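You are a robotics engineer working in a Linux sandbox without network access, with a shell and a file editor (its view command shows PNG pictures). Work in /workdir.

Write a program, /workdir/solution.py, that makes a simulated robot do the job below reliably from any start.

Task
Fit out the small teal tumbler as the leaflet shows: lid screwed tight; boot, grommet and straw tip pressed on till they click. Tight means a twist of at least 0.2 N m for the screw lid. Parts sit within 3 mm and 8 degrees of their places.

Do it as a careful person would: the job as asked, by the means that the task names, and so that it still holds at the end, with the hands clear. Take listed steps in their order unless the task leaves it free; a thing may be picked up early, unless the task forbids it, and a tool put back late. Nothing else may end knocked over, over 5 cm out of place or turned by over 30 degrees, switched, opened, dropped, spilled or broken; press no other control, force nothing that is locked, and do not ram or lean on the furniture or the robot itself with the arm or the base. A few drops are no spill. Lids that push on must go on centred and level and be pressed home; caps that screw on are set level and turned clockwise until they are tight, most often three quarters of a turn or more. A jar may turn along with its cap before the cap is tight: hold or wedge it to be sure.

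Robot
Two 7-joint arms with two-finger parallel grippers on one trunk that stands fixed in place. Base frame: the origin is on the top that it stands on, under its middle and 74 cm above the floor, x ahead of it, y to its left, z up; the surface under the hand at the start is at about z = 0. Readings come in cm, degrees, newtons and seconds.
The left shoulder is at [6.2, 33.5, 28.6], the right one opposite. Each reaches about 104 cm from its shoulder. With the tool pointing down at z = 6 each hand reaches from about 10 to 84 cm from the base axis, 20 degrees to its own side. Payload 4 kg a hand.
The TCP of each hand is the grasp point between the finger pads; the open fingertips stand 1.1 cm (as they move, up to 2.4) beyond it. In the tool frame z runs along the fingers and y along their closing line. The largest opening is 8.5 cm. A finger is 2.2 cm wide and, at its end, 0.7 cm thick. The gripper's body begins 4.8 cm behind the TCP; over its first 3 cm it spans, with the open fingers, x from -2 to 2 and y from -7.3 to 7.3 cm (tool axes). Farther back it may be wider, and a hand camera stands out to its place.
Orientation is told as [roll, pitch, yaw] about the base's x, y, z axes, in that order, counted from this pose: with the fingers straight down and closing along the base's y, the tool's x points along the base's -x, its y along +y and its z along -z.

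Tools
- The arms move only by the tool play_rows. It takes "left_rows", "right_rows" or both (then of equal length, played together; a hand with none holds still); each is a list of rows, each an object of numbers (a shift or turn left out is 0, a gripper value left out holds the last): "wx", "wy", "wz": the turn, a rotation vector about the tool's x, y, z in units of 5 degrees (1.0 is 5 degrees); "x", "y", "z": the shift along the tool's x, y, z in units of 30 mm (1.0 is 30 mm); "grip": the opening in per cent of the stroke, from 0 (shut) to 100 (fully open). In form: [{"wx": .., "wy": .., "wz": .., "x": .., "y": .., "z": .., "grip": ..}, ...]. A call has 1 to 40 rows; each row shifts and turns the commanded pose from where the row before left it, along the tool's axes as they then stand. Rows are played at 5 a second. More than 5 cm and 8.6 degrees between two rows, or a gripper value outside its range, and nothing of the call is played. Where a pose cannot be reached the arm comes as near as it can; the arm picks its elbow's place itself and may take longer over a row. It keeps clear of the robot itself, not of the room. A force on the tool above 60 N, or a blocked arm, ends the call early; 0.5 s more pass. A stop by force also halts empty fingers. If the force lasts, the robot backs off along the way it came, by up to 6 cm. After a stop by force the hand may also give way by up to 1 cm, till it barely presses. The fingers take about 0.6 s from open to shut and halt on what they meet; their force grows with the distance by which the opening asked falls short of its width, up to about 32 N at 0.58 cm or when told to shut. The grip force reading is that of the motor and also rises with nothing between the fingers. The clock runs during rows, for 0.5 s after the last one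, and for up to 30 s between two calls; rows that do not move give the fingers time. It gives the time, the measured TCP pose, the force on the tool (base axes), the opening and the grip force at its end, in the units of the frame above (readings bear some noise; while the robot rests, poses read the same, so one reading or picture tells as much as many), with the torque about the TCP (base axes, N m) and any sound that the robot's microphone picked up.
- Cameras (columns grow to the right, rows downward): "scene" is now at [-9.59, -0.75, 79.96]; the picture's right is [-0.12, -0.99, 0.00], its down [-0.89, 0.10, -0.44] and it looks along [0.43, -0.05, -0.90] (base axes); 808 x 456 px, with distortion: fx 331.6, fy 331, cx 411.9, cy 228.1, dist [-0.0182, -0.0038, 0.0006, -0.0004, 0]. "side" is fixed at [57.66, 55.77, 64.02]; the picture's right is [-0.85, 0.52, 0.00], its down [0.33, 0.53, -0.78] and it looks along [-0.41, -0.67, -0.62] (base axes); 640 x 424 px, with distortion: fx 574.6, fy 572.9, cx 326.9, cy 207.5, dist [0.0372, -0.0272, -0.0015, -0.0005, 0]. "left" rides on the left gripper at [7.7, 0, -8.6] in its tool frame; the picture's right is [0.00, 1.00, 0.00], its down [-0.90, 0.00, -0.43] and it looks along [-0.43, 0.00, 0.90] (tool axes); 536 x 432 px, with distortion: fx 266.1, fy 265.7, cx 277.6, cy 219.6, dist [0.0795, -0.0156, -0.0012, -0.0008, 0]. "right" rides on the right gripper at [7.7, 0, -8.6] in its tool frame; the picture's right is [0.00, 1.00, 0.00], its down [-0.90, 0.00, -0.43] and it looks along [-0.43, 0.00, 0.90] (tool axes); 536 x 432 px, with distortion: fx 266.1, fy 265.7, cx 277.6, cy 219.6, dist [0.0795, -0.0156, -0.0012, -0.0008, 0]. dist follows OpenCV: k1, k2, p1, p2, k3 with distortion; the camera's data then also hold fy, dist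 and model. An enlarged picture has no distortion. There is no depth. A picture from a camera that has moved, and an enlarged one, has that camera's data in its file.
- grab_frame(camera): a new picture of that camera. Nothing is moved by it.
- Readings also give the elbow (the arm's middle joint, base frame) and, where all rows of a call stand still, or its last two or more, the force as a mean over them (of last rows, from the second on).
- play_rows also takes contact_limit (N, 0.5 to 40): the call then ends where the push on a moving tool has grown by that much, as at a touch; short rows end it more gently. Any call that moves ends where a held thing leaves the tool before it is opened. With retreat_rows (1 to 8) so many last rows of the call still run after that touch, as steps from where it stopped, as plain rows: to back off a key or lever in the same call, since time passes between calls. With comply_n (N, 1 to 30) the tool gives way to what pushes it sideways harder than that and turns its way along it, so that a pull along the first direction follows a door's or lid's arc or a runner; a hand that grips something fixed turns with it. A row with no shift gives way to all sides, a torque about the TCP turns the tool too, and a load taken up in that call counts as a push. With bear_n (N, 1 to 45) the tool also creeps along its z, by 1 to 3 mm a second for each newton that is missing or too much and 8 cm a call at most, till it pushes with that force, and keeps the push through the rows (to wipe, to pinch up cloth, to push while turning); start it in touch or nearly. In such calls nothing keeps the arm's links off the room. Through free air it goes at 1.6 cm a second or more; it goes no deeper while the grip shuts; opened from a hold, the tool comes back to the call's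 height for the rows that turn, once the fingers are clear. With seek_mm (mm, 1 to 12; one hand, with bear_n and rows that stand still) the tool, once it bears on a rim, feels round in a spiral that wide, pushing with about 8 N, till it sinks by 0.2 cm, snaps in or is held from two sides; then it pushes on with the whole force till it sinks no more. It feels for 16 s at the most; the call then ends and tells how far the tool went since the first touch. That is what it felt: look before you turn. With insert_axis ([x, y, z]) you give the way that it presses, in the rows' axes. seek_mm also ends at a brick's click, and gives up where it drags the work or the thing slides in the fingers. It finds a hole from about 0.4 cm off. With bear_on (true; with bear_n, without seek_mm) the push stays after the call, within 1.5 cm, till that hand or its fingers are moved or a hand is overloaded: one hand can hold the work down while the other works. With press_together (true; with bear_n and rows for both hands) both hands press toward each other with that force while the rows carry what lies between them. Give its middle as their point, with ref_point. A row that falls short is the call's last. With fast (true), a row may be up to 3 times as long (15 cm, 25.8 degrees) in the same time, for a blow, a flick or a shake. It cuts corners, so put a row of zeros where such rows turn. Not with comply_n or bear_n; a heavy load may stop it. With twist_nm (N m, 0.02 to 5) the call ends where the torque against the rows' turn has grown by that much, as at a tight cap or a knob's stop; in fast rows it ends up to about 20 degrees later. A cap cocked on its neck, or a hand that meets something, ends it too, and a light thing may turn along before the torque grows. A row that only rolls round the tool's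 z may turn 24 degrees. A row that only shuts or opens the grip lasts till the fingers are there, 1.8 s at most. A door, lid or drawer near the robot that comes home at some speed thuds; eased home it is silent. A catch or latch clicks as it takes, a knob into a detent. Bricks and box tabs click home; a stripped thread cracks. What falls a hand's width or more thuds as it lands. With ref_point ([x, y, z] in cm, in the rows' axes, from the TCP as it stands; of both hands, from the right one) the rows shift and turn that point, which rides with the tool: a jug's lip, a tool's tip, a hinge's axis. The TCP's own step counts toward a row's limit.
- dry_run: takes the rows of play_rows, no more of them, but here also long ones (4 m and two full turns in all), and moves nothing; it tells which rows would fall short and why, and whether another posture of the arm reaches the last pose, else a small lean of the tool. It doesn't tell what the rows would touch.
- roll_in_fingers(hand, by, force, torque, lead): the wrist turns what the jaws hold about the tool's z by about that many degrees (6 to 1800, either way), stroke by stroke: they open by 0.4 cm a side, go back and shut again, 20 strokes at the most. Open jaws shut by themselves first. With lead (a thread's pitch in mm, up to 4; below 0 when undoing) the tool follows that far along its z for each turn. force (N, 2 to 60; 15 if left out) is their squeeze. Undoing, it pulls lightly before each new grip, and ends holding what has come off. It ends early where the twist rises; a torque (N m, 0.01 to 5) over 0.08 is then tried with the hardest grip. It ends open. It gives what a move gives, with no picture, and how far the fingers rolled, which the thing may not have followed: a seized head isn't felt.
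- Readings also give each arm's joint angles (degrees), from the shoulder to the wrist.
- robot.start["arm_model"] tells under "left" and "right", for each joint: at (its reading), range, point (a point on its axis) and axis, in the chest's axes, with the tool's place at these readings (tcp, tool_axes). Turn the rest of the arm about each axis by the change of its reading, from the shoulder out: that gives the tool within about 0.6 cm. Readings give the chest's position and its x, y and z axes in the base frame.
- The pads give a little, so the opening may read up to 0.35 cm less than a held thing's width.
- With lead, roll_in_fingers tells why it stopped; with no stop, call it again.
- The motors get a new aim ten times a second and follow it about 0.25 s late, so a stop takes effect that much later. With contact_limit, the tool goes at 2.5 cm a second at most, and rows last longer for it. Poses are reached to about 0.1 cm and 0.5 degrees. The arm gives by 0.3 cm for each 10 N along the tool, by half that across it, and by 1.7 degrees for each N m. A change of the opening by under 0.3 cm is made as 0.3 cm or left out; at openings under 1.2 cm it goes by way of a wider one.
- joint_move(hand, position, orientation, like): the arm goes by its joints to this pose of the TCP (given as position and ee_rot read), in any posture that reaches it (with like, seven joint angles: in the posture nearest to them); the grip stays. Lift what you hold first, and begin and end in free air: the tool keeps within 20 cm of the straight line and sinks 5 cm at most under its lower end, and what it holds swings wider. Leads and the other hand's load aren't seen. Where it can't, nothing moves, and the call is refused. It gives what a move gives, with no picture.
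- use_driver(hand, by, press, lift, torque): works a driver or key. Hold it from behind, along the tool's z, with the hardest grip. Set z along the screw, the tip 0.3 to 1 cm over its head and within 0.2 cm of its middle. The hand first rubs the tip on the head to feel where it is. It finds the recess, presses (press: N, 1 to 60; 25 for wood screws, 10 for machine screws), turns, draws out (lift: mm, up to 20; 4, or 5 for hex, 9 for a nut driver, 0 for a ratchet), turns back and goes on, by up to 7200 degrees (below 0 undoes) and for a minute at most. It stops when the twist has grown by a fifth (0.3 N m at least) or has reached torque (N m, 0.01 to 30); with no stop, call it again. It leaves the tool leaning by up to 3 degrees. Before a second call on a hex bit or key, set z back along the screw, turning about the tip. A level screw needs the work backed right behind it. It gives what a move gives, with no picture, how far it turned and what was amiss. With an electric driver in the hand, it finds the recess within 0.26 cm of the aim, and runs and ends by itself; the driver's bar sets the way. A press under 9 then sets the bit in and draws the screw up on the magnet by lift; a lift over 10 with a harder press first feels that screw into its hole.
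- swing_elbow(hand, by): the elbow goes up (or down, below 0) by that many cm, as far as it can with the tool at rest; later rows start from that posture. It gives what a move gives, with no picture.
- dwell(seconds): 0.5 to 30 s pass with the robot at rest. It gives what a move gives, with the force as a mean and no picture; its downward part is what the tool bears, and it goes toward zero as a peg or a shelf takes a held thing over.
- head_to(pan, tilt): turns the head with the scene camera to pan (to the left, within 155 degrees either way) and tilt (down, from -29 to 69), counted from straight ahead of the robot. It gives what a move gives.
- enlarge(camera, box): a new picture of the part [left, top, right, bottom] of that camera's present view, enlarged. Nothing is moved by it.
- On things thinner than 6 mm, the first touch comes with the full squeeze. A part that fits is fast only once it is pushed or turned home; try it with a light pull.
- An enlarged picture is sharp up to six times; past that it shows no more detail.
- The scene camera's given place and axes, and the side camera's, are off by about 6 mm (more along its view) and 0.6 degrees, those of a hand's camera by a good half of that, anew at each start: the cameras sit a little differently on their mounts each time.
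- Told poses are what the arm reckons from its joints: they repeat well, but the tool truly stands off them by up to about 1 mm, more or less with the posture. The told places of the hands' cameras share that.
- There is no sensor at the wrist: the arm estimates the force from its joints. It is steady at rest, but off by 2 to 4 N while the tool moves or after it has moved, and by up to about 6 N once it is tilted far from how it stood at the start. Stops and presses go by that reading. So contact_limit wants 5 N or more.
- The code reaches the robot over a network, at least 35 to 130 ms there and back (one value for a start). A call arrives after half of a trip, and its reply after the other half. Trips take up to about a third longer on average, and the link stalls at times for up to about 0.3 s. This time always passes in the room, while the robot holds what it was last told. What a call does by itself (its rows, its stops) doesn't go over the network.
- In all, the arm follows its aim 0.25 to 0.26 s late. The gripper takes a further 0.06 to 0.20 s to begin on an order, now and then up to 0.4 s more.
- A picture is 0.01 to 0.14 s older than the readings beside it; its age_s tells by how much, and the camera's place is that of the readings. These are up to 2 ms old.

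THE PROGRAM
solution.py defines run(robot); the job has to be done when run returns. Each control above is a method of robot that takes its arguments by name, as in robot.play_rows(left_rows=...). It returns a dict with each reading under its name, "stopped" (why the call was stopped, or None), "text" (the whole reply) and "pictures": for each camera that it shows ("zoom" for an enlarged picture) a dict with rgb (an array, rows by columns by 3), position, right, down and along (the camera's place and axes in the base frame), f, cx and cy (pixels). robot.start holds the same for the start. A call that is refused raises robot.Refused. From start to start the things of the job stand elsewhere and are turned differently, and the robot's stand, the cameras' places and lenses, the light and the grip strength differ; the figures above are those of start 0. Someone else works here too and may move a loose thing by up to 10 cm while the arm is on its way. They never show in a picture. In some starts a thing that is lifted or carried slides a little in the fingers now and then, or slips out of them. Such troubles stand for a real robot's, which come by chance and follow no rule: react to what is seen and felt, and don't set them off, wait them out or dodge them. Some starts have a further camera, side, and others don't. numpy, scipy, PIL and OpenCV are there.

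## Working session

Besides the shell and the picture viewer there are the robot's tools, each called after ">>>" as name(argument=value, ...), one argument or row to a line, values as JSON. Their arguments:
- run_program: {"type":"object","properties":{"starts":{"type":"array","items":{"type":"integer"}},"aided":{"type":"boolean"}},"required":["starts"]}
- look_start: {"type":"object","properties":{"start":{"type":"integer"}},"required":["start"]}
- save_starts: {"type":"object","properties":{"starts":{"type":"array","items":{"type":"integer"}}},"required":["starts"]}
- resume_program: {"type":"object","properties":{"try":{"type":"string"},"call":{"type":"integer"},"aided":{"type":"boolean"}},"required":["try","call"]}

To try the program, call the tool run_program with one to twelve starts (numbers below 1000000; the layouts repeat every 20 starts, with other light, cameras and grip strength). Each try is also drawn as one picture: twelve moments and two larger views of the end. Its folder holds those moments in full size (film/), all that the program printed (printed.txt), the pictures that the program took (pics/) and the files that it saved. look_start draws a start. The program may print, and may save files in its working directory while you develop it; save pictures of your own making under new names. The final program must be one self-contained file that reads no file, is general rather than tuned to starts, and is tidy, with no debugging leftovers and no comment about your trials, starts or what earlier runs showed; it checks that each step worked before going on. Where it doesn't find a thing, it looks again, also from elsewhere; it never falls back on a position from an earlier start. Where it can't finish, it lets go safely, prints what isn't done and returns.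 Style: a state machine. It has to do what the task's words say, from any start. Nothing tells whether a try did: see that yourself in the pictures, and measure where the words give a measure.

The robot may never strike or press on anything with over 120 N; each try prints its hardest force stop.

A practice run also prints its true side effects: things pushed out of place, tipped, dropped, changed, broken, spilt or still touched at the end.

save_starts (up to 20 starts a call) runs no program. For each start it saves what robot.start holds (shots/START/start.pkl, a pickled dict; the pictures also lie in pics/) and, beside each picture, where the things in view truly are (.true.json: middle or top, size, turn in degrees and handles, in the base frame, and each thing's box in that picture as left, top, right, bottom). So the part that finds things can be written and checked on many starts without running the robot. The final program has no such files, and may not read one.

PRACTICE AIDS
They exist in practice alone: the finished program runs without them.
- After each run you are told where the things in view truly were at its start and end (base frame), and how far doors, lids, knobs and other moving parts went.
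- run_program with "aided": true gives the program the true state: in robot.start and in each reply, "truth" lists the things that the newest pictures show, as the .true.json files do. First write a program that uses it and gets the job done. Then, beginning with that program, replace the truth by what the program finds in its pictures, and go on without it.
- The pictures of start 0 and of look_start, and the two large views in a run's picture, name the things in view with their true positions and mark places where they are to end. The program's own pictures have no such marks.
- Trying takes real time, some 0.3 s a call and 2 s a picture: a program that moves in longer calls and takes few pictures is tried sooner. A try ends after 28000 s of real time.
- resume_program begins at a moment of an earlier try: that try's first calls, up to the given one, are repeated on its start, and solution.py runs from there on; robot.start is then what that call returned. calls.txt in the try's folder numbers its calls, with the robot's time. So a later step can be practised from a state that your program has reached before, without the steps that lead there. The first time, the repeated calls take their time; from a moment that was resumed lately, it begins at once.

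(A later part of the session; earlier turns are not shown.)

```bash
cd /workdir; cat src/00_head.py src/10_geometry.py src/20_kinematics.py src/30_shapes.py
```

```text
"""Fits out the teal tumbler as its leaflet shows."""
import copy
import enum
import warnings
from types import SimpleNamespace

import cv2
import numpy as np
from numpy.linalg import inv, norm
from scipy.spatial import cKDTree
from scipy.spatial.transform import Rotation


class Trouble(Exception):
    """A step went wrong and has to be begun anew."""


# --------------------------------------------------------------------------- geometry
# A pose is a 4 x 4 matrix, or a stack of them. Lengths are in cm, angles in degrees.

UP = np.array([0., 0., 1.])
HANG = np.diag([-1., 1., -1., 1.])      # the tool, fingers down, at roll = pitch = yaw = 0


def unit(v):
    v = np.asarray(v, float)
    return v / np.maximum(norm(v, axis=-1, keepdims=True), 1e-9)


def shift(x=0., y=0., z=0.):
    x, y, z = np.broadcast_arrays(x, y, z)
    pose = np.tile(np.eye(4), x.shape + (1, 1))
    pose[..., :3, 3] = np.stack([x, y, z], -1)
    return pose


def turn(axis, angle):
    """A turn about 'x', 'y' or 'z'."""
    angle = np.radians(angle)
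    i, j = {'x': (1, 2), 'y': (2, 0), 'z': (0, 1)}[axis]
    pose = np.tile(np.eye(4), np.shape(angle) + (1, 1))
    pose[..., i, i] = pose[..., j, j] = np.cos(angle)
    pose[..., j, i] = np.sin(angle)
    pose[..., i, j] = -np.sin(angle)
    return pose


def nudge(step):
    """The pose made of a shift (step[:3]) and a rotation vector in radians (step[3:])."""
    pose = shift(*step[:3])
    pose[:3, :3] = Rotation.from_rotvec(step[3:]).as_matrix()
    return pose


def frame(origin, z, x=(1., 0.01, 0.02)):
    """The pose at origin with this z axis, and its x axis as near to x as can be."""
    z = unit(z)
    y = unit(np.cross(z, x))
    pose = shift(*origin)
    pose[:3, :3] = np.column_stack([np.cross(y, z), y, z])
    return pose


def carry(pose, points):
    """Points (n x 3) given in the frame of each pose, in the outer frame."""
    return points @ np.swapaxes(pose[..., :3, :3], -1, -2) + pose[..., None, :3, 3]


def pairs(a, b):
    """Every product of a pose of the stack a with a pose of the stack b."""
    return (np.reshape(a, (-1, 1, 4, 4)) @ np.reshape(b, (1, -1, 4, 4))).reshape(-1, 4, 4)


def between(a, b):
    """The angle between two directions."""
    return np.degrees(np.arccos(np.clip(np.sum(unit(a) * unit(b), -1), -1, 1)))


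def azimuth(v):
    return np.degrees(np.arctan2(v[..., 1], v[..., 0]))


def wrap(angle, period=360.):
    return (angle + period / 2) % period - period / 2


class Solid:
    """A box, or a cylinder about z, that the arms keep clear of."""

    def __init__(self, pose, half_size, cylinder=False):
        self.pose, self.half, self.cylinder = pose, np.array(half_size, float), cylinder

    def distance(self, points):
        local = np.abs((points - self.pose[:3, 3]) @ self.pose[:3, :3])
        if self.cylinder:
            local = np.stack([np.hypot(local[..., 0], local[..., 1]), local[..., 2]], -1)
        over = local - self.half
        return norm(np.maximum(over, 0), axis=-1) + np.minimum(over.max(-1), 0)

    def moved(self, pose):
        return Solid(pose @ self.pose, self.half, self.cylinder)


def rod(radius, bottom, top, x=0., y=0.):
    return Solid(shift(x, y, (bottom + top) / 2), (radius, (top - bottom) / 2), cylinder=True)


# --------------------------------------------------------------------------- the arms' build

SIDES = {'left': 1., 'right': -1.}
UPPER_ARM, FOREARM, HAND = 42.08, 31.45, 30.95
JOINT_RANGE = np.array([175., 126., 175., 145., 175., 117., 175.])
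JOINT_RESERVE = np.array([25., 15., 25., 8., 25., 12., 25.])
SWINGS = np.arange(-45., 76., 15.)      # of the elbow, outward about the shoulder-wrist line
STROKE = 8.5
PAD_WIDTH, PAD_LENGTH, PAD_THICKNESS = 2.2, 3.75, 0.7


def shoulder(side):
    return np.array([6., 33. * SIDES[side], 28.58])


def forward(side, joints):
    """Elbow, wrist and tool pose for joint angles."""
    s, q = SIDES[side], np.moveaxis(joints, -1, 0)
    upper = shift(*shoulder(side)) @ turn('z', -s * q[0]) @ turn('y', q[1])
    upper = upper @ shift(0, 1.18 * s, UPPER_ARM)
    fore = upper @ turn('z', s * q[2]) @ turn('y', q[3]) @ shift(0, -1.28 * s, FOREARM)
    tool = fore @ turn('z', s * q[4]) @ turn('y', q[5]) @ turn('z', s * q[6] + 180)
    return upper[..., :3, 3], fore[..., :3, 3], tool @ shift(z=HAND)


def inverse(side, tool, swing):
    """Joint angles, elbow up, for tool poses and swings of the elbow."""
    s, swing = SIDES[side], np.radians(swing)[..., None]
    wrist = tool[..., :3, 3] - HAND * tool[..., :3, 2] - shoulder(side) + 0 * swing
    reach = wrist
    for _ in range(3):
        along = unit(reach)
        length = np.clip(norm(reach, axis=-1, keepdims=True),
                         15., UPPER_ARM + FOREARM - 0.01)
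        lift = np.arccos((UPPER_ARM ** 2 + length ** 2 - FOREARM ** 2) / (2 * UPPER_ARM * length))
        up = unit(UP - along * along[..., 2:])
        across = np.cos(swing) * up + np.sin(swing) * s * np.cross(up, along)
        upper = np.cos(lift) * along + np.sin(lift) * across
        q1, q2 = azimuth(upper), between(upper, UP)
        first = turn('z', q1) @ turn('y', q2)
        fore = np.einsum('...ji,...j->...i', first[..., :3, :3], along * length - UPPER_ARM * upper)
        q3, q4 = azimuth(fore), between(fore, UP)
        second = first @ turn('z', q3) @ turn('y', q4)
        reach = wrist - 1.18 * s * first[..., :3, 1] + 1.28 * s * second[..., :3, 1]
    rest = np.swapaxes(second[..., :3, :3], -1, -2) @ tool[..., :3, :3]
    q5, q6 = azimuth(rest[..., 2]), between(rest[..., 2], UP)
    q7 = np.degrees(np.arctan2(-rest[..., 2, 1], rest[..., 2, 0]))
    return np.stack([-s * q1, q2, s * q3, q4, s * q5, q6, s * q7], -1)


def strain(joints):
    """A cost that grows toward the joints' stops and the singular postures."""
    room = JOINT_RANGE - np.abs(joints)
    cost = np.sum(np.maximum(0, 1 - room / JOINT_RESERVE) ** 2, -1)
    for joint, least in ((1, 25.), (3, 45.), (5, 20.)):
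        cost = cost + 2 * np.maximum(0, 1 - joints[..., joint] / least) ** 2
    return np.where((room.min(-1) < 2) | (joints[..., 3] < 15), np.inf, cost)


def fingertip(opening):
    """How far the fingertips stand beyond the TCP."""
    return 1.1 + 5.715 * (np.sqrt(1 - (opening / 11.43 - 0.1) ** 2) - 0.766)


def hand_balls(opening):
    """Balls (x, y, z, radius in the tool frame) that cover the gripper and the wrist."""
    h, e = opening / 2, fingertip(opening)
    finger = [(x, h + 0.35, e - 0.35, 0.36) for x in (-0.75, 0., 0.75)]
    finger += [(x, h + 0.7, e - back, 0.7) for x in (-0.45, 0.45) for back in (1.2, 2.2, 3.2)]
    for x in (-0.7, 0.7):
        finger += [(x, h + 0.6, e - 5., 1.2), (x, h + 2., e - 4.9, 1.2), (x, 5.9, -7.6, 1.3),
                   (x, h / 2 + 3.9, e / 2 - 6.2, 1.2), (x, 2.3, -7.5, 2.2)]
    body = [(0, 0, -11.5, 4.), (0, 0, -15.5, 4.2), (0, 0, -20, 4.3), (0, 0, -25.5, 4.7),
            (0, 0, -HAND, 5.), (8.3, 0, -11.2, 2.2), (5.3, 0, -13, 1.2), (-4.4, 0, -11.4, 2.4)]
    body += [(6.6, y, -17, 2.3) for y in (-3, 0, 3)]
    return np.array(finger + [(x, -y, z, r) for x, y, z, r in finger] + body)


def link_balls(side, joints):
    """Balls (base frame) that cover the upper arm and the forearm."""
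    elbow, wrist, _ = forward(side, joints)
    centres = [shoulder(side) + (elbow - shoulder(side)) * t for t in (0.2, 0.4, 0.6, 0.8, 1.)]
    centres += [elbow + (wrist - elbow) * t for t in (0.2, 0.4, 0.6, 0.8)]
    centres = np.stack(centres, -2)
    return np.concatenate([centres, np.full(centres.shape[:-1] + (1,), 5.3)], -1)


def place_balls(pose, balls):
    centres = carry(pose, balls[:, :3])
    return np.concatenate([centres, np.broadcast_to(balls[:, 3:], centres.shape[:-1] + (1,))], -1)


def gap_to_solids(balls, solids):
    gap = balls[..., 2]
    for solid in solids:
        gap = np.minimum(gap, solid.distance(balls[..., :3]))
    return np.min(gap - balls[..., 3], -1)


def gap_to_balls(balls, others):
    a, b = balls[..., :3], others[..., :3]
    square = (np.sum(a * a, -1)[..., :, None] + np.sum(b * b, -1)[..., None, :]
              - 2 * a @ np.swapaxes(b, -1, -2))
    gap = np.sqrt(np.maximum(square, 0)) - balls[..., :, None, 3] - others[..., None, :, 3]
    return gap.min((-1, -2))


# --------------------------------------------------------------------------- shapes as a camera sees them
# A body gives its outline from an eye as rows of: point (3), tangent (3), outward normal (3),
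# weight. It also tells which points it hides from that eye.

def spin(section, angles):
    """Vectors (r, z) of a section, turned about z."""
    return np.column_stack([section[:, 0] * np.cos(angles), section[:, 0] * np.sin(angles), section[:, 1]])


def share_out(counts):
    """For so many samples on each piece: every sample's piece, and its place (0 to 1) along it."""
    piece = np.repeat(np.arange(len(counts)), counts)
    return piece, (np.arange(len(piece)) % counts[piece] + 0.5) / counts[piece]


class Body:
    pose, back = np.eye(4), np.eye(3)

    def moved(self, pose):
        body = copy.copy(self)
        body.pose = pose @ self.pose
        body.back = inv(body.pose[:3, :3].T)
        return body

    def local(self, points):
        return (points - self.pose[:3, 3]) @ self.back

    def rows(self, points, tangents, normals, weights):
        turned = self.pose[:3, :3].T
        return np.column_stack([carry(self.pose, points), tangents @ turned, normals @ turned, weights])

    def hides(self, points, eye):
        return np.zeros(len(points), bool)


class Wires(Body):
    """Lines on a body that hides nothing; each is a list of corners."""

    def __init__(self, lines):
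        self.starts = np.concatenate([line[:-1] for line in lines], dtype=float)
        self.ways = np.concatenate([np.diff(line, axis=0) for line in lines], dtype=float)

    def sample(self, spacing):
        k, along = share_out((norm(self.ways, axis=1) / spacing).astype(int) + 1)
        return k, self.starts[k] + along[:, None] * self.ways[k], unit(self.ways[k])

    def outline(self, eye, spacing):
        k, points, tangents = self.sample(spacing)
        return self.rows(points, tangents, 0 * points, np.ones(len(k)))


class Block(Wires):
    """A box about the origin."""

    def __init__(self, *half_size):
        self.half = np.array(half_size)
        axes = np.eye(3)
        self.faces = np.array([(a * axes[k - 1], b * axes[k - 2])
                               for k in range(3) for a in (-1, 1) for b in (-1, 1)])
        super().__init__([[(f + g + end * np.cross(f, g)) * self.half for end in (-1, 1)] for f, g in self.faces])

    def outline(self, eye, spacing):
        k, points, tangents = self.sample(spacing)
        facing = np.einsum('nij,nj->ni', self.faces[k], self.local(eye) - points) > 0
        weights = np.where(facing.all(1), 0.5, 1.)
        return self.rows(points, tangents, unit(self.faces[k].sum(1)), weights)[facing.any(1)]

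    def skin(self, spacing):
        """Points spread over the top, a hair above it."""
        x, y = np.meshgrid(*(np.arange(spacing / 2 - half, half, spacing) for half in self.half[:2]))
        return carry(self.pose, np.column_stack([x.ravel(), y.ravel(), np.full(x.size, self.half[2] + 0.02)]))

    def hides(self, points, eye):
        start = self.local(points)
        way = self.local(eye) - start + 1e-9
        near, far = np.sort([(-self.half - start) / way, (self.half - start) / way], 0)
        return np.maximum(near.max(-1), 0) < np.minimum(far.min(-1), 1)


class Lathe(Body):
    """A body of revolution about z, from the corners (r, z) of its section, anticlockwise."""

    def __init__(self, *corners):
        self.corners = np.array(corners, float)
        self.sides = np.roll(self.corners, -1, 0) - self.corners
        self.lengths = norm(self.sides, axis=1)
        self.normals = unit(self.sides[:, ::-1] * [1, -1])
        self.bends = between(np.roll(self.normals, 1, 0), self.normals)

    def outline(self, eye, spacing):
        eye = self.local(eye)
        return np.concatenate([self._rims(eye, spacing), self._flanks(eye, spacing)])

    def _rims(self, eye, spacing):
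        radii = self.corners[:, 0]
        counts = np.clip(2 * np.pi * radii / spacing, 12, 120) * (radii > 0) * (self.bends > 25)
        k, angles = share_out(counts.astype(int))
        angles = 2 * np.pi * angles
        sight = np.column_stack([eye[0] * np.cos(angles) + eye[1] * np.sin(angles), eye[2] + 0 * angles])
        before, after = (np.sum((sight - self.corners[k]) * self.normals[side], 1) > 0 for side in (k - 1, k))
        weights = np.where(before != after, 1., np.minimum(0.6, self.bends[k] / 130))
        tangents = np.column_stack([-np.sin(angles), np.cos(angles), 0 * angles])
        normals = spin(unit(self.normals[k - 1] + self.normals[k]), angles)
        return self.rows(spin(self.corners[k], angles), tangents, normals, weights)[before | after]

    def _flanks(self, eye, spacing):
        (r, z), (out, up) = self.corners.T, self.normals.T
        cosine = (r - up / np.maximum(out, 0.3) * (eye[2] - z)) / max(np.hypot(*eye[:2]), 1e-6)
        counts = (self.lengths / spacing + 0.5) * (out > 0.3) * (np.abs(cosine) < 1)
        k, along = (np.tile(values, 2) for values in share_out(counts.astype(int)))
        angles = np.arctan2(eye[1], eye[0]) + np.repeat([-1, 1], len(k) // 2) * np.arccos(cosine[k])
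        return self.rows(spin(self.corners[k] + along[:, None] * self.sides[k], angles),
                         spin(unit(self.sides[k]), angles), spin(self.normals[k], angles), np.ones(len(k)))

    def skin(self, spacing):
        """Points spread evenly over the surface, a hair above it."""
        k, along = share_out((self.lengths / spacing + 0.8).astype(int))
        rings = self.corners[k] + along[:, None] * self.sides[k] + 0.02 * self.normals[k]
        k, angles = share_out((2 * np.pi * np.abs(rings[:, 0]) / spacing).astype(int))
        return carry(self.pose, spin(rings[k], 2 * np.pi * angles))

    def hides(self, points, eye):
        start = self.local(points)[:, None]
        way = self.local(eye) - start
        rise = np.where(np.abs(self.sides[:, 1]) < 1e-3, 1e-3, self.sides[:, 1])
        height = (start[..., 2] - self.corners[:, 1]) / rise
        climb = way[..., 2] / rise
        radius, growth = self.corners[:, 0] + height * self.sides[:, 0], climb * self.sides[:, 0]
        a = np.sum(way[..., :2] ** 2, -1) - growth ** 2
        b = np.sum(way[..., :2] * start[..., :2], -1) - radius * growth
        square = b * b - a * (np.sum(start[..., :2] ** 2, -1) - radius ** 2)
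        hidden = np.zeros(len(points), bool)
        for sign in (-1, 1):
            t = (sign * np.sqrt(np.abs(square)) - b) / np.where(a == 0, 1e-9, a)
            share = height + t * climb
            hidden |= np.any((square > 0) & (t > 0) & (t < 1) & (share >= 0) & (share <= 1), 1)
        return hidden


def drum(radius, bottom, top):
    return Lathe((0, bottom), (radius, bottom), (radius, top), (0, top))


def tube(radius, *corners):
    return [drum(radius, 0, norm(b - a)).moved(frame(a, b - a))
            for a, b in zip(np.array(corners), np.array(corners[1:]))]


def moved(bodies, pose):
    return [body.moved(pose) for body in bodies]


def in_sight(points, eye, bodies):
    seen = np.ones(len(points), bool)
    for body in bodies:
        seen[seen] = ~body.hides(points[seen], eye)
    return seen


def pad_edges(opening):
    """The edges of the finger pads that the hand's own camera sees, in the tool frame."""
    half, end, radius = 1.09, fingertip(opening), 0.47
    arc = np.radians([0, 25, 50, 70, 90])
    nose = list(zip(half - radius + radius * np.cos(arc), end - radius + radius * np.sin(arc)))
    root = end - PAD_LENGTH
    face = [(half, root)] + nose + [(-x, z) for x, z in nose[::-1]] + [(-half, root)]
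    lines = []
    for side in (-1, 1):
        inner, seam, outer = side * (opening / 2 + np.array([0.01, 0.17, 0.67]))
        lines += [[(x, inner, z) for x, z in face],
                  [(half, seam, root), (half, seam, end - radius)],
                  [(half, outer, root), (half, outer, end - radius)],
                  [(half, seam, root), (half, outer, root)],
                  [(nose[1][0], y, nose[1][1]) for y in (inner, outer)]]
    return Wires(lines)


def finger_blocks(opening):
    """Boxes that hide about as much as the fingers do, in the tool frame."""
    links = ((0.33, 1.87, (1.1, 0.33, 1.87)), (0.95, 2.8, (0.8, 0.35, 2.2)), (1.6, 6.5, (1.9, 1.5, 2.7)))
    return [Block(*half).moved(shift(0, side * (opening / 2 + out), fingertip(opening) - back))
            for side in (-1, 1) for out, back, half in links]
```

```bash
cd /workdir; cat src/40_vision.py src/42_things.py
```

```text
# --------------------------------------------------------------------------- seeing

BINS = 12       # of the edges' directions
HUES = {'purple': (55., 0.06), 'teal': (148., 0.15), 'pink': (0., 0.12),        # hue, least saturation
        'yellow': (-80., 0.15), 'wood': (-58., 0.08)}


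def tints(rgb):
    """The chroma (as complex numbers) and the brightness of a picture, on a log scale."""
    r, g, b = np.moveaxis(np.log(cv2.GaussianBlur(np.asarray(rgb, np.float32), (0, 0), 1.) + 12), -1, 0)
    return (r - g) / 1.414 + 1j * (2 * b - r - g) / 2.449, (r + g + b) / 3


def colour_cast(rgb):
    """The chroma of grey in a picture that shows mostly the table."""
    chroma, light = tints(rgb)
    chroma = chroma[light > np.percentile(light, 40)]
    return np.median(chroma.real) + 1j * np.median(chroma.imag)


def sector(normals):
    """The bins of edges with these normals."""
    return np.round(azimuth(normals) / 180 * BINS).astype(int) % BINS


def told_camera(picture):
    camera = shift(*picture['position'])
    camera[:3, :3] = np.column_stack([picture[axis] for axis in ('right', 'down', 'along')])
    return camera


class View:
    """An enlarged picture with its camera's pose, its edges and its colours."""

    def __init__(self, picture, camera, cast=0., screens=()):
        self.rgb = np.asarray(picture['rgb'], np.float32)
        self.camera = camera
        self.focal, self.middle = picture['f'], np.array([picture['cx'], picture['cy']])
        self.size = np.array(self.rgb.shape[1::-1])
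        self.screens = list(screens)        # bodies that stand in the way
        chroma, light = tints(self.rgb)
        self.chroma, self.light = chroma - cast, light - np.percentile(light, 80)
        self._find_edges()

    @property
    def eye(self):
        return self.camera[:3, 3]

    def _find_edges(self):
        smooth = cv2.GaussianBlur(np.log(self.rgb + 40), (0, 0), 1.2)
        gx, gy = (cv2.Sobel(smooth, -1, dx, 1 - dx) / 8 for dx in (1, 0))
        xx, yy, xy = (cv2.GaussianBlur((a * b).mean(2), (0, 0), 0.7)
                      for a, b in ((gx, gx), (gy, gy), (gx, gy)))
        strength = np.sqrt((xx + yy + np.hypot(xx - yy, 2 * xy)) / 2)
        angle = np.arctan2(2 * xy, xx - yy) / 2
        v, u = np.indices(angle.shape, np.float32)
        before, after = (cv2.remap(strength, u + k * np.cos(angle), v + k * np.sin(angle),
                                   cv2.INTER_LINEAR, borderMode=cv2.BORDER_REPLICATE) for k in (-1, 1))
        crest = (strength >= before) & (strength > after)
        crest &= strength > max(3.2 * np.median(strength), 0.005)
        _, label, stats, _ = cv2.connectedComponentsWithStats(crest.astype(np.uint8))
        crest &= stats[label, cv2.CC_STAT_AREA] >= 10
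        crest[:2, :2] = True
        offset = ((before - after) / np.minimum(before - 2 * strength + after, -1e-9) / 2)[crest].clip(-1, 1)
        across = np.column_stack([np.cos(angle[crest]), np.sin(angle[crest])])
        self.edge_pixels = np.column_stack([u[crest], v[crest]]) + offset[:, None] * across
        self.edge_tree = cKDTree(self._keys(self.edge_pixels, across))
        blank = np.ones((BINS,) + crest.shape, np.uint8)
        blank[:, crest] = np.abs(wrap(angle[crest] / np.pi * BINS - np.arange(BINS)[:, None], BINS)) > 1.1
        self.edge_distance = np.stack([cv2.distanceTransform(layer, cv2.DIST_L2, 3) for layer in blank])

    @staticmethod
    def _keys(pixels, across):
        double = 2 * np.arctan2(across[:, 1], across[:, 0])
        return np.column_stack([pixels, 4 * np.cos(double), 4 * np.sin(double)])

    def project(self, points):
        local = (points - self.eye) @ self.camera[:3, :3]
        return self.middle + self.focal * local[..., :2] / np.maximum(local[..., 2:], 1e-3)

    def rays(self, pixels):
        slopes = (np.asarray(pixels, float) - self.middle) / self.focal
        return np.concatenate([slopes, np.ones_like(slopes[..., :1])], -1) @ self.camera[:3, :3].T

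    def at_height(self, pixels, z):
        rays = self.rays(pixels)
        return self.eye + rays * (z - self.eye[2]) / rays[..., 2:]

    def scale(self, point):
        """Pixels for each cm at that point."""
        return self.focal / max((point - self.eye) @ self.camera[:3, 2], 1.)

    def inside(self, pixels):
        return np.all((pixels > 3) & (pixels < self.size - 4), -1)

    def likeness(self, colour):
        """How much each pixel looks like that colour, from 0 to 1."""
        if colour == 'dark':
            return np.clip(-self.light / 0.3, 0, 1)
        if colour == 'white':
            return np.clip(self.light / 0.3 + 2.4, 0, 1) * np.clip(3 - np.abs(self.chroma) / 0.06, 0, 1)
        hue, least = HUES[colour]
        chroma = self.chroma * np.exp(-1j * np.radians(hue))
        return np.clip((chroma.real - 1.4 * np.abs(chroma.imag)) / least, 0, 1)

    def outline(self, bodies, spacing):
        """The edges that the bodies turn to the camera: points, pixels, the pixels' normals, weights."""
        rows = np.concatenate([body.outline(self.eye, spacing) for body in bodies])
        rows = rows[in_sight(rows[:, :3] + 0.02 * rows[:, 6:9], self.eye, bodies)]
        pixels = self.project(rows[:, :3])
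        along = unit(self.project(rows[:, :3] + 0.01 * rows[:, 3:6]) - pixels)
        return rows[:, :3], pixels, along[:, ::-1] * [1, -1], rows[:, 9]

    def shows(self, points, screens):
        seen = self.inside(self.project(points))
        seen[seen] = in_sight(points[seen] + 0.05 * unit(self.eye - points[seen]), self.eye, self.screens + screens)
        return seen

    def flow(self, points, axes):
        """How the points' pixels move with a small shift and turn about the given axes."""
        lever = points - axes[:3, 3]
        moves = [np.broadcast_to(a, points.shape) for a in axes[:3, :3].T]
        moves += [np.cross(a, lever) for a in axes[:3, :3].T]
        here = self.project(points)
        return np.stack([(self.project(points + 1e-3 * m) - here) / 1e-3 for m in moves], -1)

    def lookup(self, image, pixels, *layer):
        u, v = ((pixels[..., k] + 0.5).clip(0, self.size[k] - 1).astype(int) for k in (0, 1))
        return image[(*layer, v, u)]


class Fit:
    """Fits the pose of bodies (a list, or a list for each view) to the edges in some views.

    The pose may leave its first guess by shifts along, and turns about, the given axes;
    slack holds the likely size of each (three in cm, three in degrees)."""

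    def __init__(self, bodies, guess, views, axes, slack, screens=()):
        self.bodies, self.guess, self.views, self.axes = bodies, guess, views, axes
        self.screens = list(screens)
        self.slack = np.maximum(np.r_[slack[:3], np.radians(slack[3:])], 1e-5)
        self.step = np.zeros(6)
        self.score = 0.         # the share of the visible outline that lies on edges
        self.shown = 0.         # the share of the outline that is visible
        self.support = 0        # how much of the pictures' edges it explains

    @property
    def pose(self):
        return self.axes @ nudge(self.step) @ inv(self.axes) @ self.guess

    def bodies_in(self, view):
        return moved(self.bodies[view] if isinstance(self.bodies, dict) else self.bodies, self.pose)

    def _outlines(self, spacing):
        axes = self.axes @ shift(*self.step[:3])
        outlines, self.shown = [], 0.
        for view in self.views:
            outline = view.outline(self.bodies_in(view), spacing / view.scale(axes[:3, 3]))
            seen = view.shows(outline[0], self.screens)
            if seen.any():
                points, pixels, across, weight = (values[seen] for values in outline)
                rarity = (np.bincount(sector(across))[sector(across)] + 4.) ** -0.75    # short edges count, too
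                outlines.append((view, pixels, across, weight * rarity / rarity.mean(), view.flow(points, axes)))
                self.shown = max(self.shown, seen.mean())
        return outlines

    def search(self, tries=3000):
        """Looks for the best pose anywhere within the slack, from coarse to fine."""
        chance = np.random.default_rng(0)
        outlines = self._outlines(7.)
        if not outlines:
            return self
        reach = np.sqrt(np.mean(np.concatenate([np.sum(o[4] ** 2, 1) for o in outlines]), 0))
        blur = np.clip(np.max(reach * self.slack) / 9, 2.5, 9.)
        steps = chance.uniform(-2, 2, (tries, 6)) * self.slack - self.step
        steps[0] = 0
        while True:
            score = 0
            for view, pixels, across, weight, flow in outlines:
                some = np.argsort(chance.random(len(weight)) / weight)[:160]
                distance = view.lookup(view.edge_distance, pixels[some] + np.tensordot(steps, flow[some], (1, 2)),
                                       sector(across[some]))
                score = score + np.average(np.exp(-0.5 * (distance / blur) ** 2), 1, weight[some]) / len(outlines)
            score -= 0.004 * np.sum(((self.step + steps) / self.slack) ** 2, 1)
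            best = steps[np.argsort(-score)[:40]]
            if blur < 1.3:
                self.step = self.step + best[0]
                return self
            spread = np.minimum(blur / np.maximum(reach, 1e-6), self.slack / 2)
            steps = np.concatenate([best, (best[:, None] + chance.normal(size=(40, 20, 6)) * spread).reshape(-1, 6)])
            blur *= 0.7

    def polish(self):
        """Draws the outline onto the nearest edges, and scores how much of it lies on one."""
        for tolerance in (3., 2., 1.2):
            outlines = self._outlines(5.)
            if not outlines:
                return self
            change = np.zeros(6)
            for _ in range(4):
                normal, pull = np.diag(self.slack ** -2), -(self.step + change) / self.slack ** 2
                found = total = self.support = 0
                for view, pixels, across, weight, flow in outlines:
                    here = pixels + flow @ change
                    distance, index = view.edge_tree.query(view._keys(here, across))
                    miss = np.sum((view.edge_pixels[index] - here) * across, 1)
                    trust = weight * np.exp(-0.5 * (distance / (1.5 * tolerance)) ** 2 - 0.5 * (miss / tolerance) ** 2)
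                    slope = np.einsum('ni,nij->nj', across, flow)
                    normal += slope.T @ (slope * trust[:, None]) / 4
                    pull += slope.T @ (miss * trust) / 4
                    met = (distance < 3) & (np.abs(miss) < 1.8)
                    found, total = found + weight @ met, total + weight.sum()
                    self.support += len(np.unique(view.edge_pixels[index[met]] // 5 @ [1, 1000]))
                change += np.linalg.solve(normal, pull)
            self.step = self.step + change
        self.score = found / (total + 5)
        return self


# --------------------------------------------------------------------------- the things of the job

BOARD_TOP = 1.8


class Thing:
    """Something to look for, in a frame whose z points up when it stands as it should.

    colour is that of the first body. rests lists the ways it may lie, as (tilt, roll). It looks the
    same after a turn of period degrees about z; None means that it is round."""

    def __init__(self, name, colour, bodies, solids, rests=((0, 0),), period=None, stand=None):
        self.name, self.colour, self.bodies, self.shell = name, colour, bodies, solids
        self.rests, self.period = rests, period
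        self.stand = stand              # its height when it sits in its holder on a board
        self.hull = np.concatenate([body.outline(eye, 0.3)[:, :3] for body in bodies for eye in 99 * np.eye(3)])
        self.centre = (self.hull.min(0) + self.hull.max(0)) / 2
        self.radius = norm(self.hull - self.centre, axis=1).max()
        self.skin = bodies[0].skin(self.radius / 12 if colour == 'dark' else min(self.radius / 6, 0.4))
        self.pose = None

    def middle(self, pose=None):
        return carry(self.pose if pose is None else pose, self.centre[None])[0]

    def heights(self, pose):
        return carry(pose, self.hull)[:, 2]

    def solids(self):
        return moved(self.shell, self.pose)

    def figure(self):
        return moved(self.bodies, self.pose)

    def attitudes(self, rests, step=14.):
        """Its orientations in those rests, turned every way about the vertical."""
        for tilt, roll in rests:
            sweep = 360 * abs(np.sin(np.radians(tilt))) if self.period is None else 360
            span = self.period if self.period and tilt % 180 == 0 else 360
            for heading in np.linspace(0, span, max(1, round(sweep * span / 360 / step)), endpoint=False):
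                yield turn('z', heading) @ turn('y', tilt) @ turn('z', roll)


class Grasp:
    """Ways to take a part across its axis.

    The fingertips go reach cm past the axis point at the given height. The tool comes down the axis,
    or leans by one of the tilts about its closing line. A grasp that has fits can put the part in its place."""

    def __init__(self, width, height, reach, tilts, fits=(), spins=range(0, 360, 15), aside=0., margin=1.6, cost=0.):
        self.width, self.opening = width, min(width + margin, STROKE)
        spin_angle, tilt = (a.ravel() for a in np.meshgrid(spins, sorted({s * t for t in tilts for s in (1, -1)})))
        self.tools = (turn('z', spin_angle) @ shift(0, aside, height) @ turn('y', tilt) @ HANG
                      @ shift(z=reach - fingertip(width)))
        self.fits = np.isin(np.abs(tilt), fits)
        self.costs = cost + self.fits * (tilt / 25) ** 2


class Part(Thing):
    """A thing that goes onto the tumbler, with its origin at the height seat."""

    def __init__(self, *description, seat, grasps, click=None, reversible=False, soft=False, **more):
        super().__init__(*description, **more)
        self.seat, self.grasps = seat, grasps
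        self.click = click              # for a push fit: the radius at which to press on its top
        self.reversible = reversible    # may it go on either way up?
        self.soft = soft                # does it squash in the grip?
        self.top = self.hull[:, 2].max()
        self.fitted = False
        self.balls = np.concatenate([cover(solid) for solid in self.shell])

    def ways_up(self):
        """The changes of its frame that leave it looking the same and fit to go on."""
        return [np.eye(4)] + [shift(z=self.top) @ turn('x', 180)] * self.reversible

    def in_holder(self):
        level = self.stand and abs(self.pose[2, 2]) > 0.98
        return bool(level) and abs(self.middle()[2] - self.centre[2] - self.stand) < 0.4


def cover(solid):
    """Balls that roughly fill a cylinder."""
    radius, half = solid.half
    size = min(radius, half)
    ring = spin(np.tile([radius - size, 0.], (10, 1)), np.arange(10) * np.pi / 5)[:10 if radius > half else 1]
    levels = np.linspace(size - half, half - size, int((half - size) / size * 1.5) + 1 + (half > size))
    centres = carry(solid.pose, np.concatenate([ring + level * UP for level in levels]))
    return np.column_stack([centres, np.full(len(centres), size)])


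def lying(*tilts):
    return [(tilt, 0) for tilt in tilts]


def make_parts():
    """The parts in the leaflet's order."""
    across_ring = (-30, -15, 0, 15, 30, 150, 165, 180, 195, 210)
    across_petals = range(0, 360, 60)
    petal = Lathe((0, .09), (.47, .09), (.62, .24), (.62, .86), (.47, 1.01), (0, 1.01))
    petals = [petal.moved(turn('z', angle) @ shift(1.32)) for angle in across_petals]
    return [
        Part('boot', 'purple',
             [Lathe((0, 0), (3.15, 0), (3.27, .12), (3.27, 2.55), (3.07, 2.55), (2.95, 2.43), (2.95, .4), (0, .4))],
             [rod(3.25, 0, 2.6)], rests=lying(0, 180, 25, 90), seat=0., soft=True,
             grasps=[Grasp(6.4, 1.5, .6, (0, 20, 180), fits=(0, 20)), Grasp(6.4, 1.3, .6, (90,), cost=1)]),
        Part('tumbler', 'teal',
             [Lathe((0, 0), (2.7, 0), (2.9, .2), (2.9, 10.6), (0, 10.6)),
              Lathe((2.25, 10.6), (2.56, 10.6), (2.56, 12.58), (2.44, 12.7), (2.25, 12.7))],
             [rod(2.88, 0, 10.7), rod(2.58, 10.7, 12.7)], rests=lying(90, 0, 180), seat=.4, click=2.4,
             grasps=[Grasp(5.15, 11.7, .8, (0,), fits=(0,), margin=2.2), Grasp(5.7, 1.2, .8, (180,), margin=2.)]
             + [Grasp(5.7, height, reach, (70, 90, 110), cost=abs(height - 6) / 2 + (1 - reach))
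                for height in (3, 4.5, 6, 7.5) for reach in (1., .5)]),
        Part('handle', 'purple',
             [Lathe((2.74, 0), (3.12, 0), (3.12, .68), (2.64, .68), (2.64, .1))]
             + tube(.39, (3.1, 0, .34), (4.8, 0, .34), (5.47, 0, -.3), (5.47, 0, -4.15), (4.69, 0, -5.75)),
             [rod(3.12, 0, .65), rod(.4, -5.9, .7, 5.4), rod(.7, -.05, .7, 4.1)],
             rests=[(0, 0), (180, 0), (-37, 0), (90, 60), (90, -60)], period=360, stand=8.6, seat=11.1,
             grasps=[Grasp(6.2, .33, .65, (0, 20, 40, 160, 180), fits=(0, 20), spins=across_ring, margin=1.5),
                     Grasp(6.2, .33, .15, (180,), spins=across_ring, cost=1),
                     Grasp(6.2, .33, .5, (60, 90, 120), spins=range(0, 360, 15), cost=2)]),
        Part('seal', 'white',
             [Lathe((1.79, 0), (2., 0), (2.15, .15), (2.15, .62), (2.59, .62), (2.59, .85), (1.79, .85))],
             [rod(2.58, 0, .85)], rests=lying(0, 180, 25, 155), stand=2.52, seat=12.5,
             grasps=[Grasp(1.1, .6, .22, (0, 15, 30), fits=(0, 15), aside=2., margin=1.4),
                     Grasp(1.1, .45, .25, (150, 165, 180), aside=2., margin=1.4)]),
        Part('lid', 'purple',
             [Lathe((2.62, 0), (2.98, 0), (2.98, 1.78), (2.86, 1.9), (.81, 1.9), (.71, 1.8), (.71, 1.5), (2.62, 1.5))],
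             [rod(2.95, 0, 1.9)], rests=lying(0, 30, 180, 150, 90), seat=11.9,
             grasps=[Grasp(5.85, 1.1, .5, (0, 15, 30, 60, 90, 120, 150, 180), fits=(0, 15, 30)),
                     Grasp(5.85, 1.3, .2, (0, 15, 30), fits=(0, 15, 30), cost=1)]),
        Part('grommet', 'white',
             [Lathe((.43, 0), (.54, 0), (.64, .1), (.64, .61), (1.1, .61), (1.1, 1.43), (1., 1.53), (.63, 1.53),
                    (.43, 1.33))],
             [rod(1.08, .6, 1.53), rod(.63, 0, .6)], rests=lying(0, 51, 180, 90, 130), stand=1.2, seat=13.2,
             click=.85, soft=True,
             grasps=[Grasp(2.1, 1.1, .3, (0, 15), fits=(0, 15), margin=1.4),
                     Grasp(2.1, 1.1, .1, (0, 15, 30), fits=(0, 15, 30), margin=1.2, cost=.7),
                     Grasp(1.25, .3, .25, (150, 165, 180), margin=1.4),
                     Grasp(2.1, 1., .25, (60, 90, 120), margin=1.2, cost=1)]),
        Part('straw', 'pink',
             [Lathe((.29, 0), (.33, 0), (.4, .07), (.4, 17.73), (.33, 17.8), (.29, 17.8))],
             [rod(.4, 0, 17.8)], rests=lying(0, 90, 75), stand=.2, seat=1.2, reversible=True,
             grasps=[Grasp(.8, 16.3, .9, (0,), fits=(0,), margin=1.8)]
             + [Grasp(.8, height, .25, (70, 90, 110), cost=abs(height - 11) / 6) for height in (2, 5, 8, 11, 13)]),
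        Part('daisy', 'white',
             petals + [Lathe((.57, 0), (.84, 0), (.9, .06), (.9, 1.04), (.84, 1.1), (.57, 1.1), (.45, .98), (.45, .12))],
             [rod(1.85, 0, 1.1)], rests=[(0, 0), (30, 0), (30, 30), (90, 30)], period=60, stand=2.6, seat=14.7,
             reversible=True,
             grasps=[Grasp(3.5, .55, .6, (0, 20), fits=(0, 20), spins=across_petals),
                     Grasp(3.5, .55, .35, (0, 20, 45, 90), fits=(0, 20), spins=across_petals, cost=.7)]),
        Part('tip', 'yellow',
             [Lathe((.42, 0), (.65, 0), (.65, 1.), (.52, 2.62), (.27, 2.62), (.27, 1.), (.42, 1.))],
             [rod(.65, 0, 2.62)], rests=lying(0, 90, 180), stand=2.6, seat=18., click=0.,
             grasps=[Grasp(1.27, 1.3, .5, (0, 20), fits=(0, 20)),
                     Grasp(1.2, 1.8, .25, (0,), fits=(0,), cost=1),
                     Grasp(1.3, .1, .45, (90,)), Grasp(1.3, .5, .3, (120, 135, 160, 180))]),
    ]


def make_fixtures():
    """The things that stay where they are: two boards, the handle's post and the leaflet."""
    boards = [Thing('board', 'dark', [Block(width / 2, 11., BOARD_TOP / 2).moved(shift(z=BOARD_TOP / 2))],
                    [Solid(shift(z=BOARD_TOP / 2), (width / 2, 11., BOARD_TOP / 2))], period=180)
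              for width in (19., 18.)]
    post = Thing('post', 'wood', [drum(2.9, 0, 6.8), drum(2.3, 6.8, 7.3)], [rod(2.9, 0, 7.3)])
    sheet = turn('y', 32.) @ shift(z=15.5)
    leaflet = Thing('leaflet', 'white', [Block(14.85, 21., .1).moved(sheet @ shift(z=.8) @ turn('y', -90))],
                    [Solid(sheet @ shift(5.), (5., 21., 15.5))], period=360)
    return boards, post, leaflet
```

```bash
cd /workdir; cat src/44_find.py src/46_room.py
```

```text
# --------------------------------------------------------------------------- finding

def slide(view, thing, poses, allowed):
    """Slides the thing's outline, in each of the poses, over the view.

    allowed(points, pose) tells where its middle may be. Yields scores with the best poses."""
    likeness = view.likeness(thing.colour)
    size = thing.radius * view.scale(view.at_height(view.size / 2, BOARD_TOP))
    blur = np.clip(0.06 * size, 1.5, 7.)
    stride, border = int(blur + 0.5), int(1.6 * size) + 1
    layers = np.concatenate([np.maximum(0, 1 - view.edge_distance / (3 * blur)), likeness[None]], dtype=np.float32)
    layers = np.pad(layers, ((0, 0), (border, border), (border, border)))
    strides = np.array([1, layers.shape[2]])
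    likely = (cv2.blur(likeness, (border, border)) > 0.02) & (view.edge_distance.min(0) < 0.8 * size)
    pixels = stride * np.argwhere(likely[::stride, ::stride])[:, ::-1]
    cells = (pixels // (0.15 * view.focal)) @ [1, 1000]
    sample = thing.skin[::len(thing.skin) // 60 + 1]

    def gather(anchors, offsets, layer):
        offsets = np.clip(np.round(offsets), -border, border).astype(int) + border
        return layers.ravel()[(anchors @ strides)[:, None] + offsets @ strides + layer * layers[0].size]

    for pose in poses:
        centre = thing.middle(pose)
        spots = view.at_height(pixels, centre[2])
        free = allowed(spots, pose)
        for cell in np.unique(cells[free]):
            here = np.flatnonzero(free & (cells == cell))
            middle = spots[here].mean(0)
            placed = shift(*middle - centre) @ pose
            bodies, origin = moved(thing.bodies, placed), view.project(middle)
            _, outline, across, weight = view.outline(bodies, thing.radius / 5)
            some = slice(None, None, len(outline) // 50 + 1)
            edges = gather(pixels[here], outline[some] - origin, sector(across[some]))
            skin = carry(placed, sample)
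            tint = gather(pixels[here], view.project(skin[in_sight(skin, view.eye, bodies)]) - origin, BINS)
            score = edges @ weight[some] / weight[some].sum() * (0.4 + 0.6 * tint.sum(1) / max(tint.shape[1], 1))
            yield score.max(), shift(*spots[here[np.argmax(score)]] - centre) @ pose


def colouring(view, thing, pose, screens):
    """The share of the thing's visible surface that has its colour."""
    skin = carry(pose, thing.skin)
    skin = skin[view.shows(skin, moved(thing.bodies, pose) + screens)]
    return view.lookup(view.likeness(thing.colour), view.project(skin)).sum() / max(len(skin), 1)


def refit(thing, pose, views, slack, screens=(), tries=1000):
    """Fits a thing near the pose; slack is in the base's axes. The fit's merit tells how well it matches."""
    axes = shift(*thing.middle(pose))
    fit = Fit(thing.bodies, pose, views, axes, slack, screens).search(tries).polish()
    tint = np.mean([colouring(view, thing, fit.pose, fit.screens) for view in views])
    fit.merit = fit.score * (0.5 + 0.5 * tint) * min(1., fit.shown / 0.6)
    return fit


def find(thing, views, poses, allowed, slacks, screens=(), count=4):
    """The best few fits of a thing in the views, best first."""
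    guesses = [(score, pose, view) for view in views for score, pose in slide(view, thing, poses, allowed)]
    kept = []
    for _, pose, view in sorted(guesses, key=lambda guess: -guess[0]):
        if len(kept) < count and not any(alike(thing, pose, other) for other, _ in kept):
            kept.append((pose, view))
    fits = [refit(thing, pose, [view], slack, screens) for pose, view in kept for slack in slacks]
    return sorted(fits, key=lambda fit: -fit.merit * fit.support ** 0.5)


def alike(thing, a, b):
    close = norm(thing.middle(a) - thing.middle(b)) < max(1.5, thing.radius / 2)
    turned = thing.period and abs(wrap(azimuth((inv(a) @ b)[:3, 0]), thing.period)) > 35
    return close and between(a[:3, 2], b[:3, 2]) < 22 and not turned


# --------------------------------------------------------------------------- what is where

ROUGH = (.5, .5, .3, 8., 8., 8.)        # slack of a fit after a search, and ...
LEVEL = (.4, .4, .3, .4, .4, 8.)        # ... of one whose thing lies level


class Room:
    """All that the robot knows of the table."""

    def __init__(self):
        self.parts = make_parts()
        self.named = {part.name: part for part in self.parts}
        self.boards, self.post, self.leaflet = make_fixtures()
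        self.fixtures = self.boards + [self.post, self.leaflet]
        self.holders = {}               # pegs and rails, by the part that was seen on them
        self.mistakes = []              # (part, place) where a closer look showed nothing

    def known(self, but=()):
        return [thing for thing in self.fixtures + self.parts if thing.pose is not None and thing not in but]

    def fitted(self):
        return [part for part in self.parts if part.fitted]

    def solids(self, but=()):
        bounds = [Solid(shift(0, 72, 50), (100, 10, 50)), Solid(shift(76, 0, 50), (10, 100, 50))]
        holders = [solid for part, solid in self.holders.items() if part not in but]
        return bounds + holders + [solid for thing in self.known(but) for solid in thing.solids()]

    def screens(self, but=()):
        return [body for thing in self.known(but) if thing is not self.leaflet for body in thing.figure()]

    @staticmethod
    def trunk(side=None):
        """The robot's own stand, head post and shoulders, without the shoulder on that side."""
        return ([Solid(shift(-1, 0, 6), (9, 3, 6)), rod(5, 0, 6),
                 rod(2.5, 0, 72).moved(shift(z=11) @ turn('y', -11))]
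                + [rod(6, 0, 35, 6, 33 * sign) for name, sign in SIDES.items() if name != side])

    def off_boards(self, points):
        """How far the points lie outside the boards, seen from above; below 0 over one."""
        flat = [Solid(board.pose, (*board.shell[0].half[:2], 999)) for board in self.boards]
        return np.min([solid.distance(points) for solid in flat], 0)

    def on_table(self, points):
        """Which points lie within the arms' range and not under the leaflet."""
        sheet = (points - self.leaflet.pose[:3, 3]) @ self.leaflet.pose[:3, :3]
        hidden = (sheet[:, 0] > 1 + 0.6 * points[:, 2]) & (np.abs(sheet[:, 1]) < 23)
        return (points[:, 0] > 6) & (points[:, 0] < 58) & (np.abs(points[:, 1]) < 52) & ~hidden

    # ---- the furniture

    def find_fixtures(self, view):
        """Looks for the boards, the post and the leaflet in a view of the whole table."""
        def in_range(points, pose):
            return (points[:, 0] > 8) & (points[:, 0] < 80) & (np.abs(points[:, 1]) < 52)

        def clear_of_boards(points, pose):
            taken = [board.pose[:2, 3] for board in self.boards if board.pose is not None]
            return in_range(points, pose) & np.all([norm(points[:, :2] - at, axis=1) > 16 for at in taken], 0)

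        for least in (0.3, 0.4):
            for thing in self.fixtures:
                thing.pose = None
            for board in self.boards:
                self._place(board, view, list(board.attitudes(board.rests, 8.)), clear_of_boards, least)
            self.register(view)
        self._place(self.leaflet, view, turn('z', np.arange(-36., 37., 6.)), in_range, 0.4)
        self._place(self.post, view, [shift(z=BOARD_TOP)], lambda points, pose: self.off_boards(points) < 0, 0.15)

    def _place(self, thing, view, poses, allowed, least):
        fits = find(thing, [view], poses, allowed, [(1., 1., .1, .3, .3, 5.)], count=3)
        if not fits or fits[0].merit < least:
            raise Trouble(f'the {thing.name} is not in sight')
        thing.pose = upright(fits[0].pose, poses[0][2, 3])

    def register(self, view):
        """Corrects the scene camera's place by the things whose places are known."""
        fit = Fit(self.screens(), np.eye(4), [view], view.camera, (.6, .6, 1.5, .4, .4, .4)).search().polish()
        view.camera = inv(fit.pose) @ view.camera

    def review(self, view, centre, but):
        """Corrects the places of the things around a point by a hand camera's view."""
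        for thing in self.known(but + self.fitted()):
            if min(solid.distance(centre) for solid in thing.solids()) < 12:
                fit = refit(thing, thing.pose, [view], (.9, .9, .02, .1, .1, 1.5), self.screens([thing]))
                if fit.score > 0.55 and fit.shown > 0.2:
                    change = fit.pose @ inv(thing.pose)
                    thing.pose = fit.pose
                    if thing in self.holders:
                        self.holders[thing] = self.holders[thing].moved(change)

    def crowding(self, points, radius, but):
        """How unfit places on the table are for a thing that needs that much room; 0 is good."""
        gaps = [solid.distance(points + height * UP) - wanted for solid in self.solids(but) + self.trunk()
                for height, wanted in ((1.5, radius), (8., radius + 4))]
        return np.maximum(0, -np.min(gaps, 0))

    def free_spot(self, radius, but, near=(26., 0.)):
        """The place on the table, near the given one, with most room for a thing."""
        points = np.array([(x, y, 0.) for x in range(17, 42) for y in range(-30, 31)])
        return points[np.argmin(self.crowding(points, radius, but) + norm(points[:, :2] - near, axis=1) / 15)]

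    # ---- the tumbler with what is on it

    def cup(self):
        """The fitted parts up to the grommet as one thing, whose x points along the handle."""
        parts = self.fitted()[:6]
        parts = parts[1:2] + parts[:1] + parts[2:]
        handle = self.named['handle']
        pose = upright(self.named['boot'].pose, self.named['boot'].pose[2, 3])
        if handle.fitted:
            pose = shift(*pose[:3, 3]) @ turn('z', azimuth(handle.pose[:3, 0]))
        cup = Thing('tumbler', parts[0].colour, moved([b for part in parts for b in part.figure()], inv(pose)),
                    [], period=360 if handle.fitted else None)
        cup.pose = pose
        return cup

    def move_cup(self, pose):
        old = self.cup().pose
        for part in self.fitted():
            part.pose = pose @ inv(old) @ part.pose

    def find_cup(self, views, screens=()):
        """Looks for the tumbler anywhere in the views. Tells whether it is there."""
        cup = self.cup()
        fits = find(cup, views, self.resting(cup, cup.rests), lambda points, pose: self.may_lie(cup, points, pose),
                    [LEVEL], self.screens(self.fitted()) + list(screens))
        if not fits or fits[0].merit < 0.35:
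            return False
        self.move_cup(upright(fits[0].pose, BOARD_TOP * (self.off_boards(fits[0].pose[:3, 3]) < 0)))
        return True

    # ---- the loose parts

    def may_lie(self, thing, points, pose):
        """At which points the thing may be, at the height of that pose."""
        off = self.off_boards(points)
        return self.on_table(points) & (off < 1.5 if thing.heights(pose).min() > 0.1 else off > -1.5)

    def resting(self, part, rests):
        """The part's poses, at the origin, on the table, on a board and in its holder."""
        poses = [shift(z=part.stand) @ pose for pose in part.attitudes(lying(0))] if part.stand else []
        for pose in part.attitudes(rests):
            poses += [shift(z=level - part.heights(pose).min()) @ pose for level in (0, BOARD_TOP)]
        return poses

    def look_for(self, part, views, rests, near=None, count=4):
        """The best fit of a loose part, if any; near limits the search to (point, distance)."""
        def allowed(points, pose):
            free = self.may_lie(part, points, pose)
            if near:
                return free & (norm(points[:, :2] - near[0][:2], axis=1) < near[1])
            for other in self.known(self.fixtures + [part]):
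                if other.colour == part.colour:
                    free &= norm(points - other.middle(), axis=1) > min(part.radius, other.radius)
            for place in (place for mistaken, place in self.mistakes if mistaken is part):
                free &= norm(points[:, :2] - place[:2], axis=1) > 2
            return free

        fits = find(part, views, self.resting(part, rests), allowed, [LEVEL, ROUGH], self.screens([part]), count)
        return fits[0] if fits else None

    def survey(self, views, parts):
        """Looks for these parts on the whole table: first as they usually lie, then any way up."""
        for part in parts:
            part.pose = None
        for count, least in ((1, 0.55), (None, 0.3)):
            fits = {part: self.look_for(part, views, part.rests[:count], count=3) for part in parts if part.pose is None}
            for part in sorted((p for p in fits if fits[p]), key=lambda p: -fits[p].merit):
                middle = part.middle(fits[part].pose)
                if any(other.colour == part.colour and norm(other.middle() - middle) < 2.5 for other in self.known()):
                    fits[part] = self.look_for(part, views, part.rests[:count], count=3)
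                if fits[part] and fits[part].merit > least:
                    self.note(part, fits[part].pose)

    def settled(self, part, fit):
        """The fitted pose, corrected by what the part rests on."""
        middle = part.middle(fit.pose)
        pose = levelled(fit.pose, middle)
        levels = [BOARD_TOP] + [0.] * int(self.off_boards(middle) > -min(part.radius, 1.))
        if part.stand and abs(pose[2, 2]) > 0.999:
            levels.append(part.stand)
        rise = min((level - part.heights(pose).min() for level in levels), key=abs)
        if abs(rise) > 0.6:
            return fit.pose
        sight = middle - fit.views[0].eye
        return refit(part, shift(*sight * rise / sight[2]) @ pose, fit.views, at_rest(pose, .1),
                     fit.screens, tries=300).pose

    def note(self, part, pose):
        """Keeps a loose part's pose, and the holder that it shows to be there."""
        part.pose = pose
        if part.in_holder() and BOARD_TOP < part.stand < 4:
            self.holders[part] = rod(min(part.radius, 2.), 0, part.stand + 0.8, *pose[:2, 3])


def levelled(pose, pivot, limit=4.):
    """The pose, set exactly on end or on its side if it nearly is."""
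    error = wrap(between(pose[:3, 2], UP), 90.)
    correction = np.radians(error) * unit(np.cross(pose[:3, 2], UP)) * (abs(error) < limit)
    return nudge(np.r_[pivot, correction]) @ shift(*-pivot) @ pose


def at_rest(pose, play):
    """The slack of a fit whose thing rests at the pose's height."""
    tilt = 0.03 if abs(wrap(between(pose[:3, 2], UP), 90.)) < 0.5 else 2.
    return play, play, 0.01, tilt, tilt, 2.


def upright(pose, height):
    """The level pose at that height that is nearest to the given one."""
    return shift(*pose[:2, 3], height) @ turn('z', azimuth(pose[:3, 0]))
```

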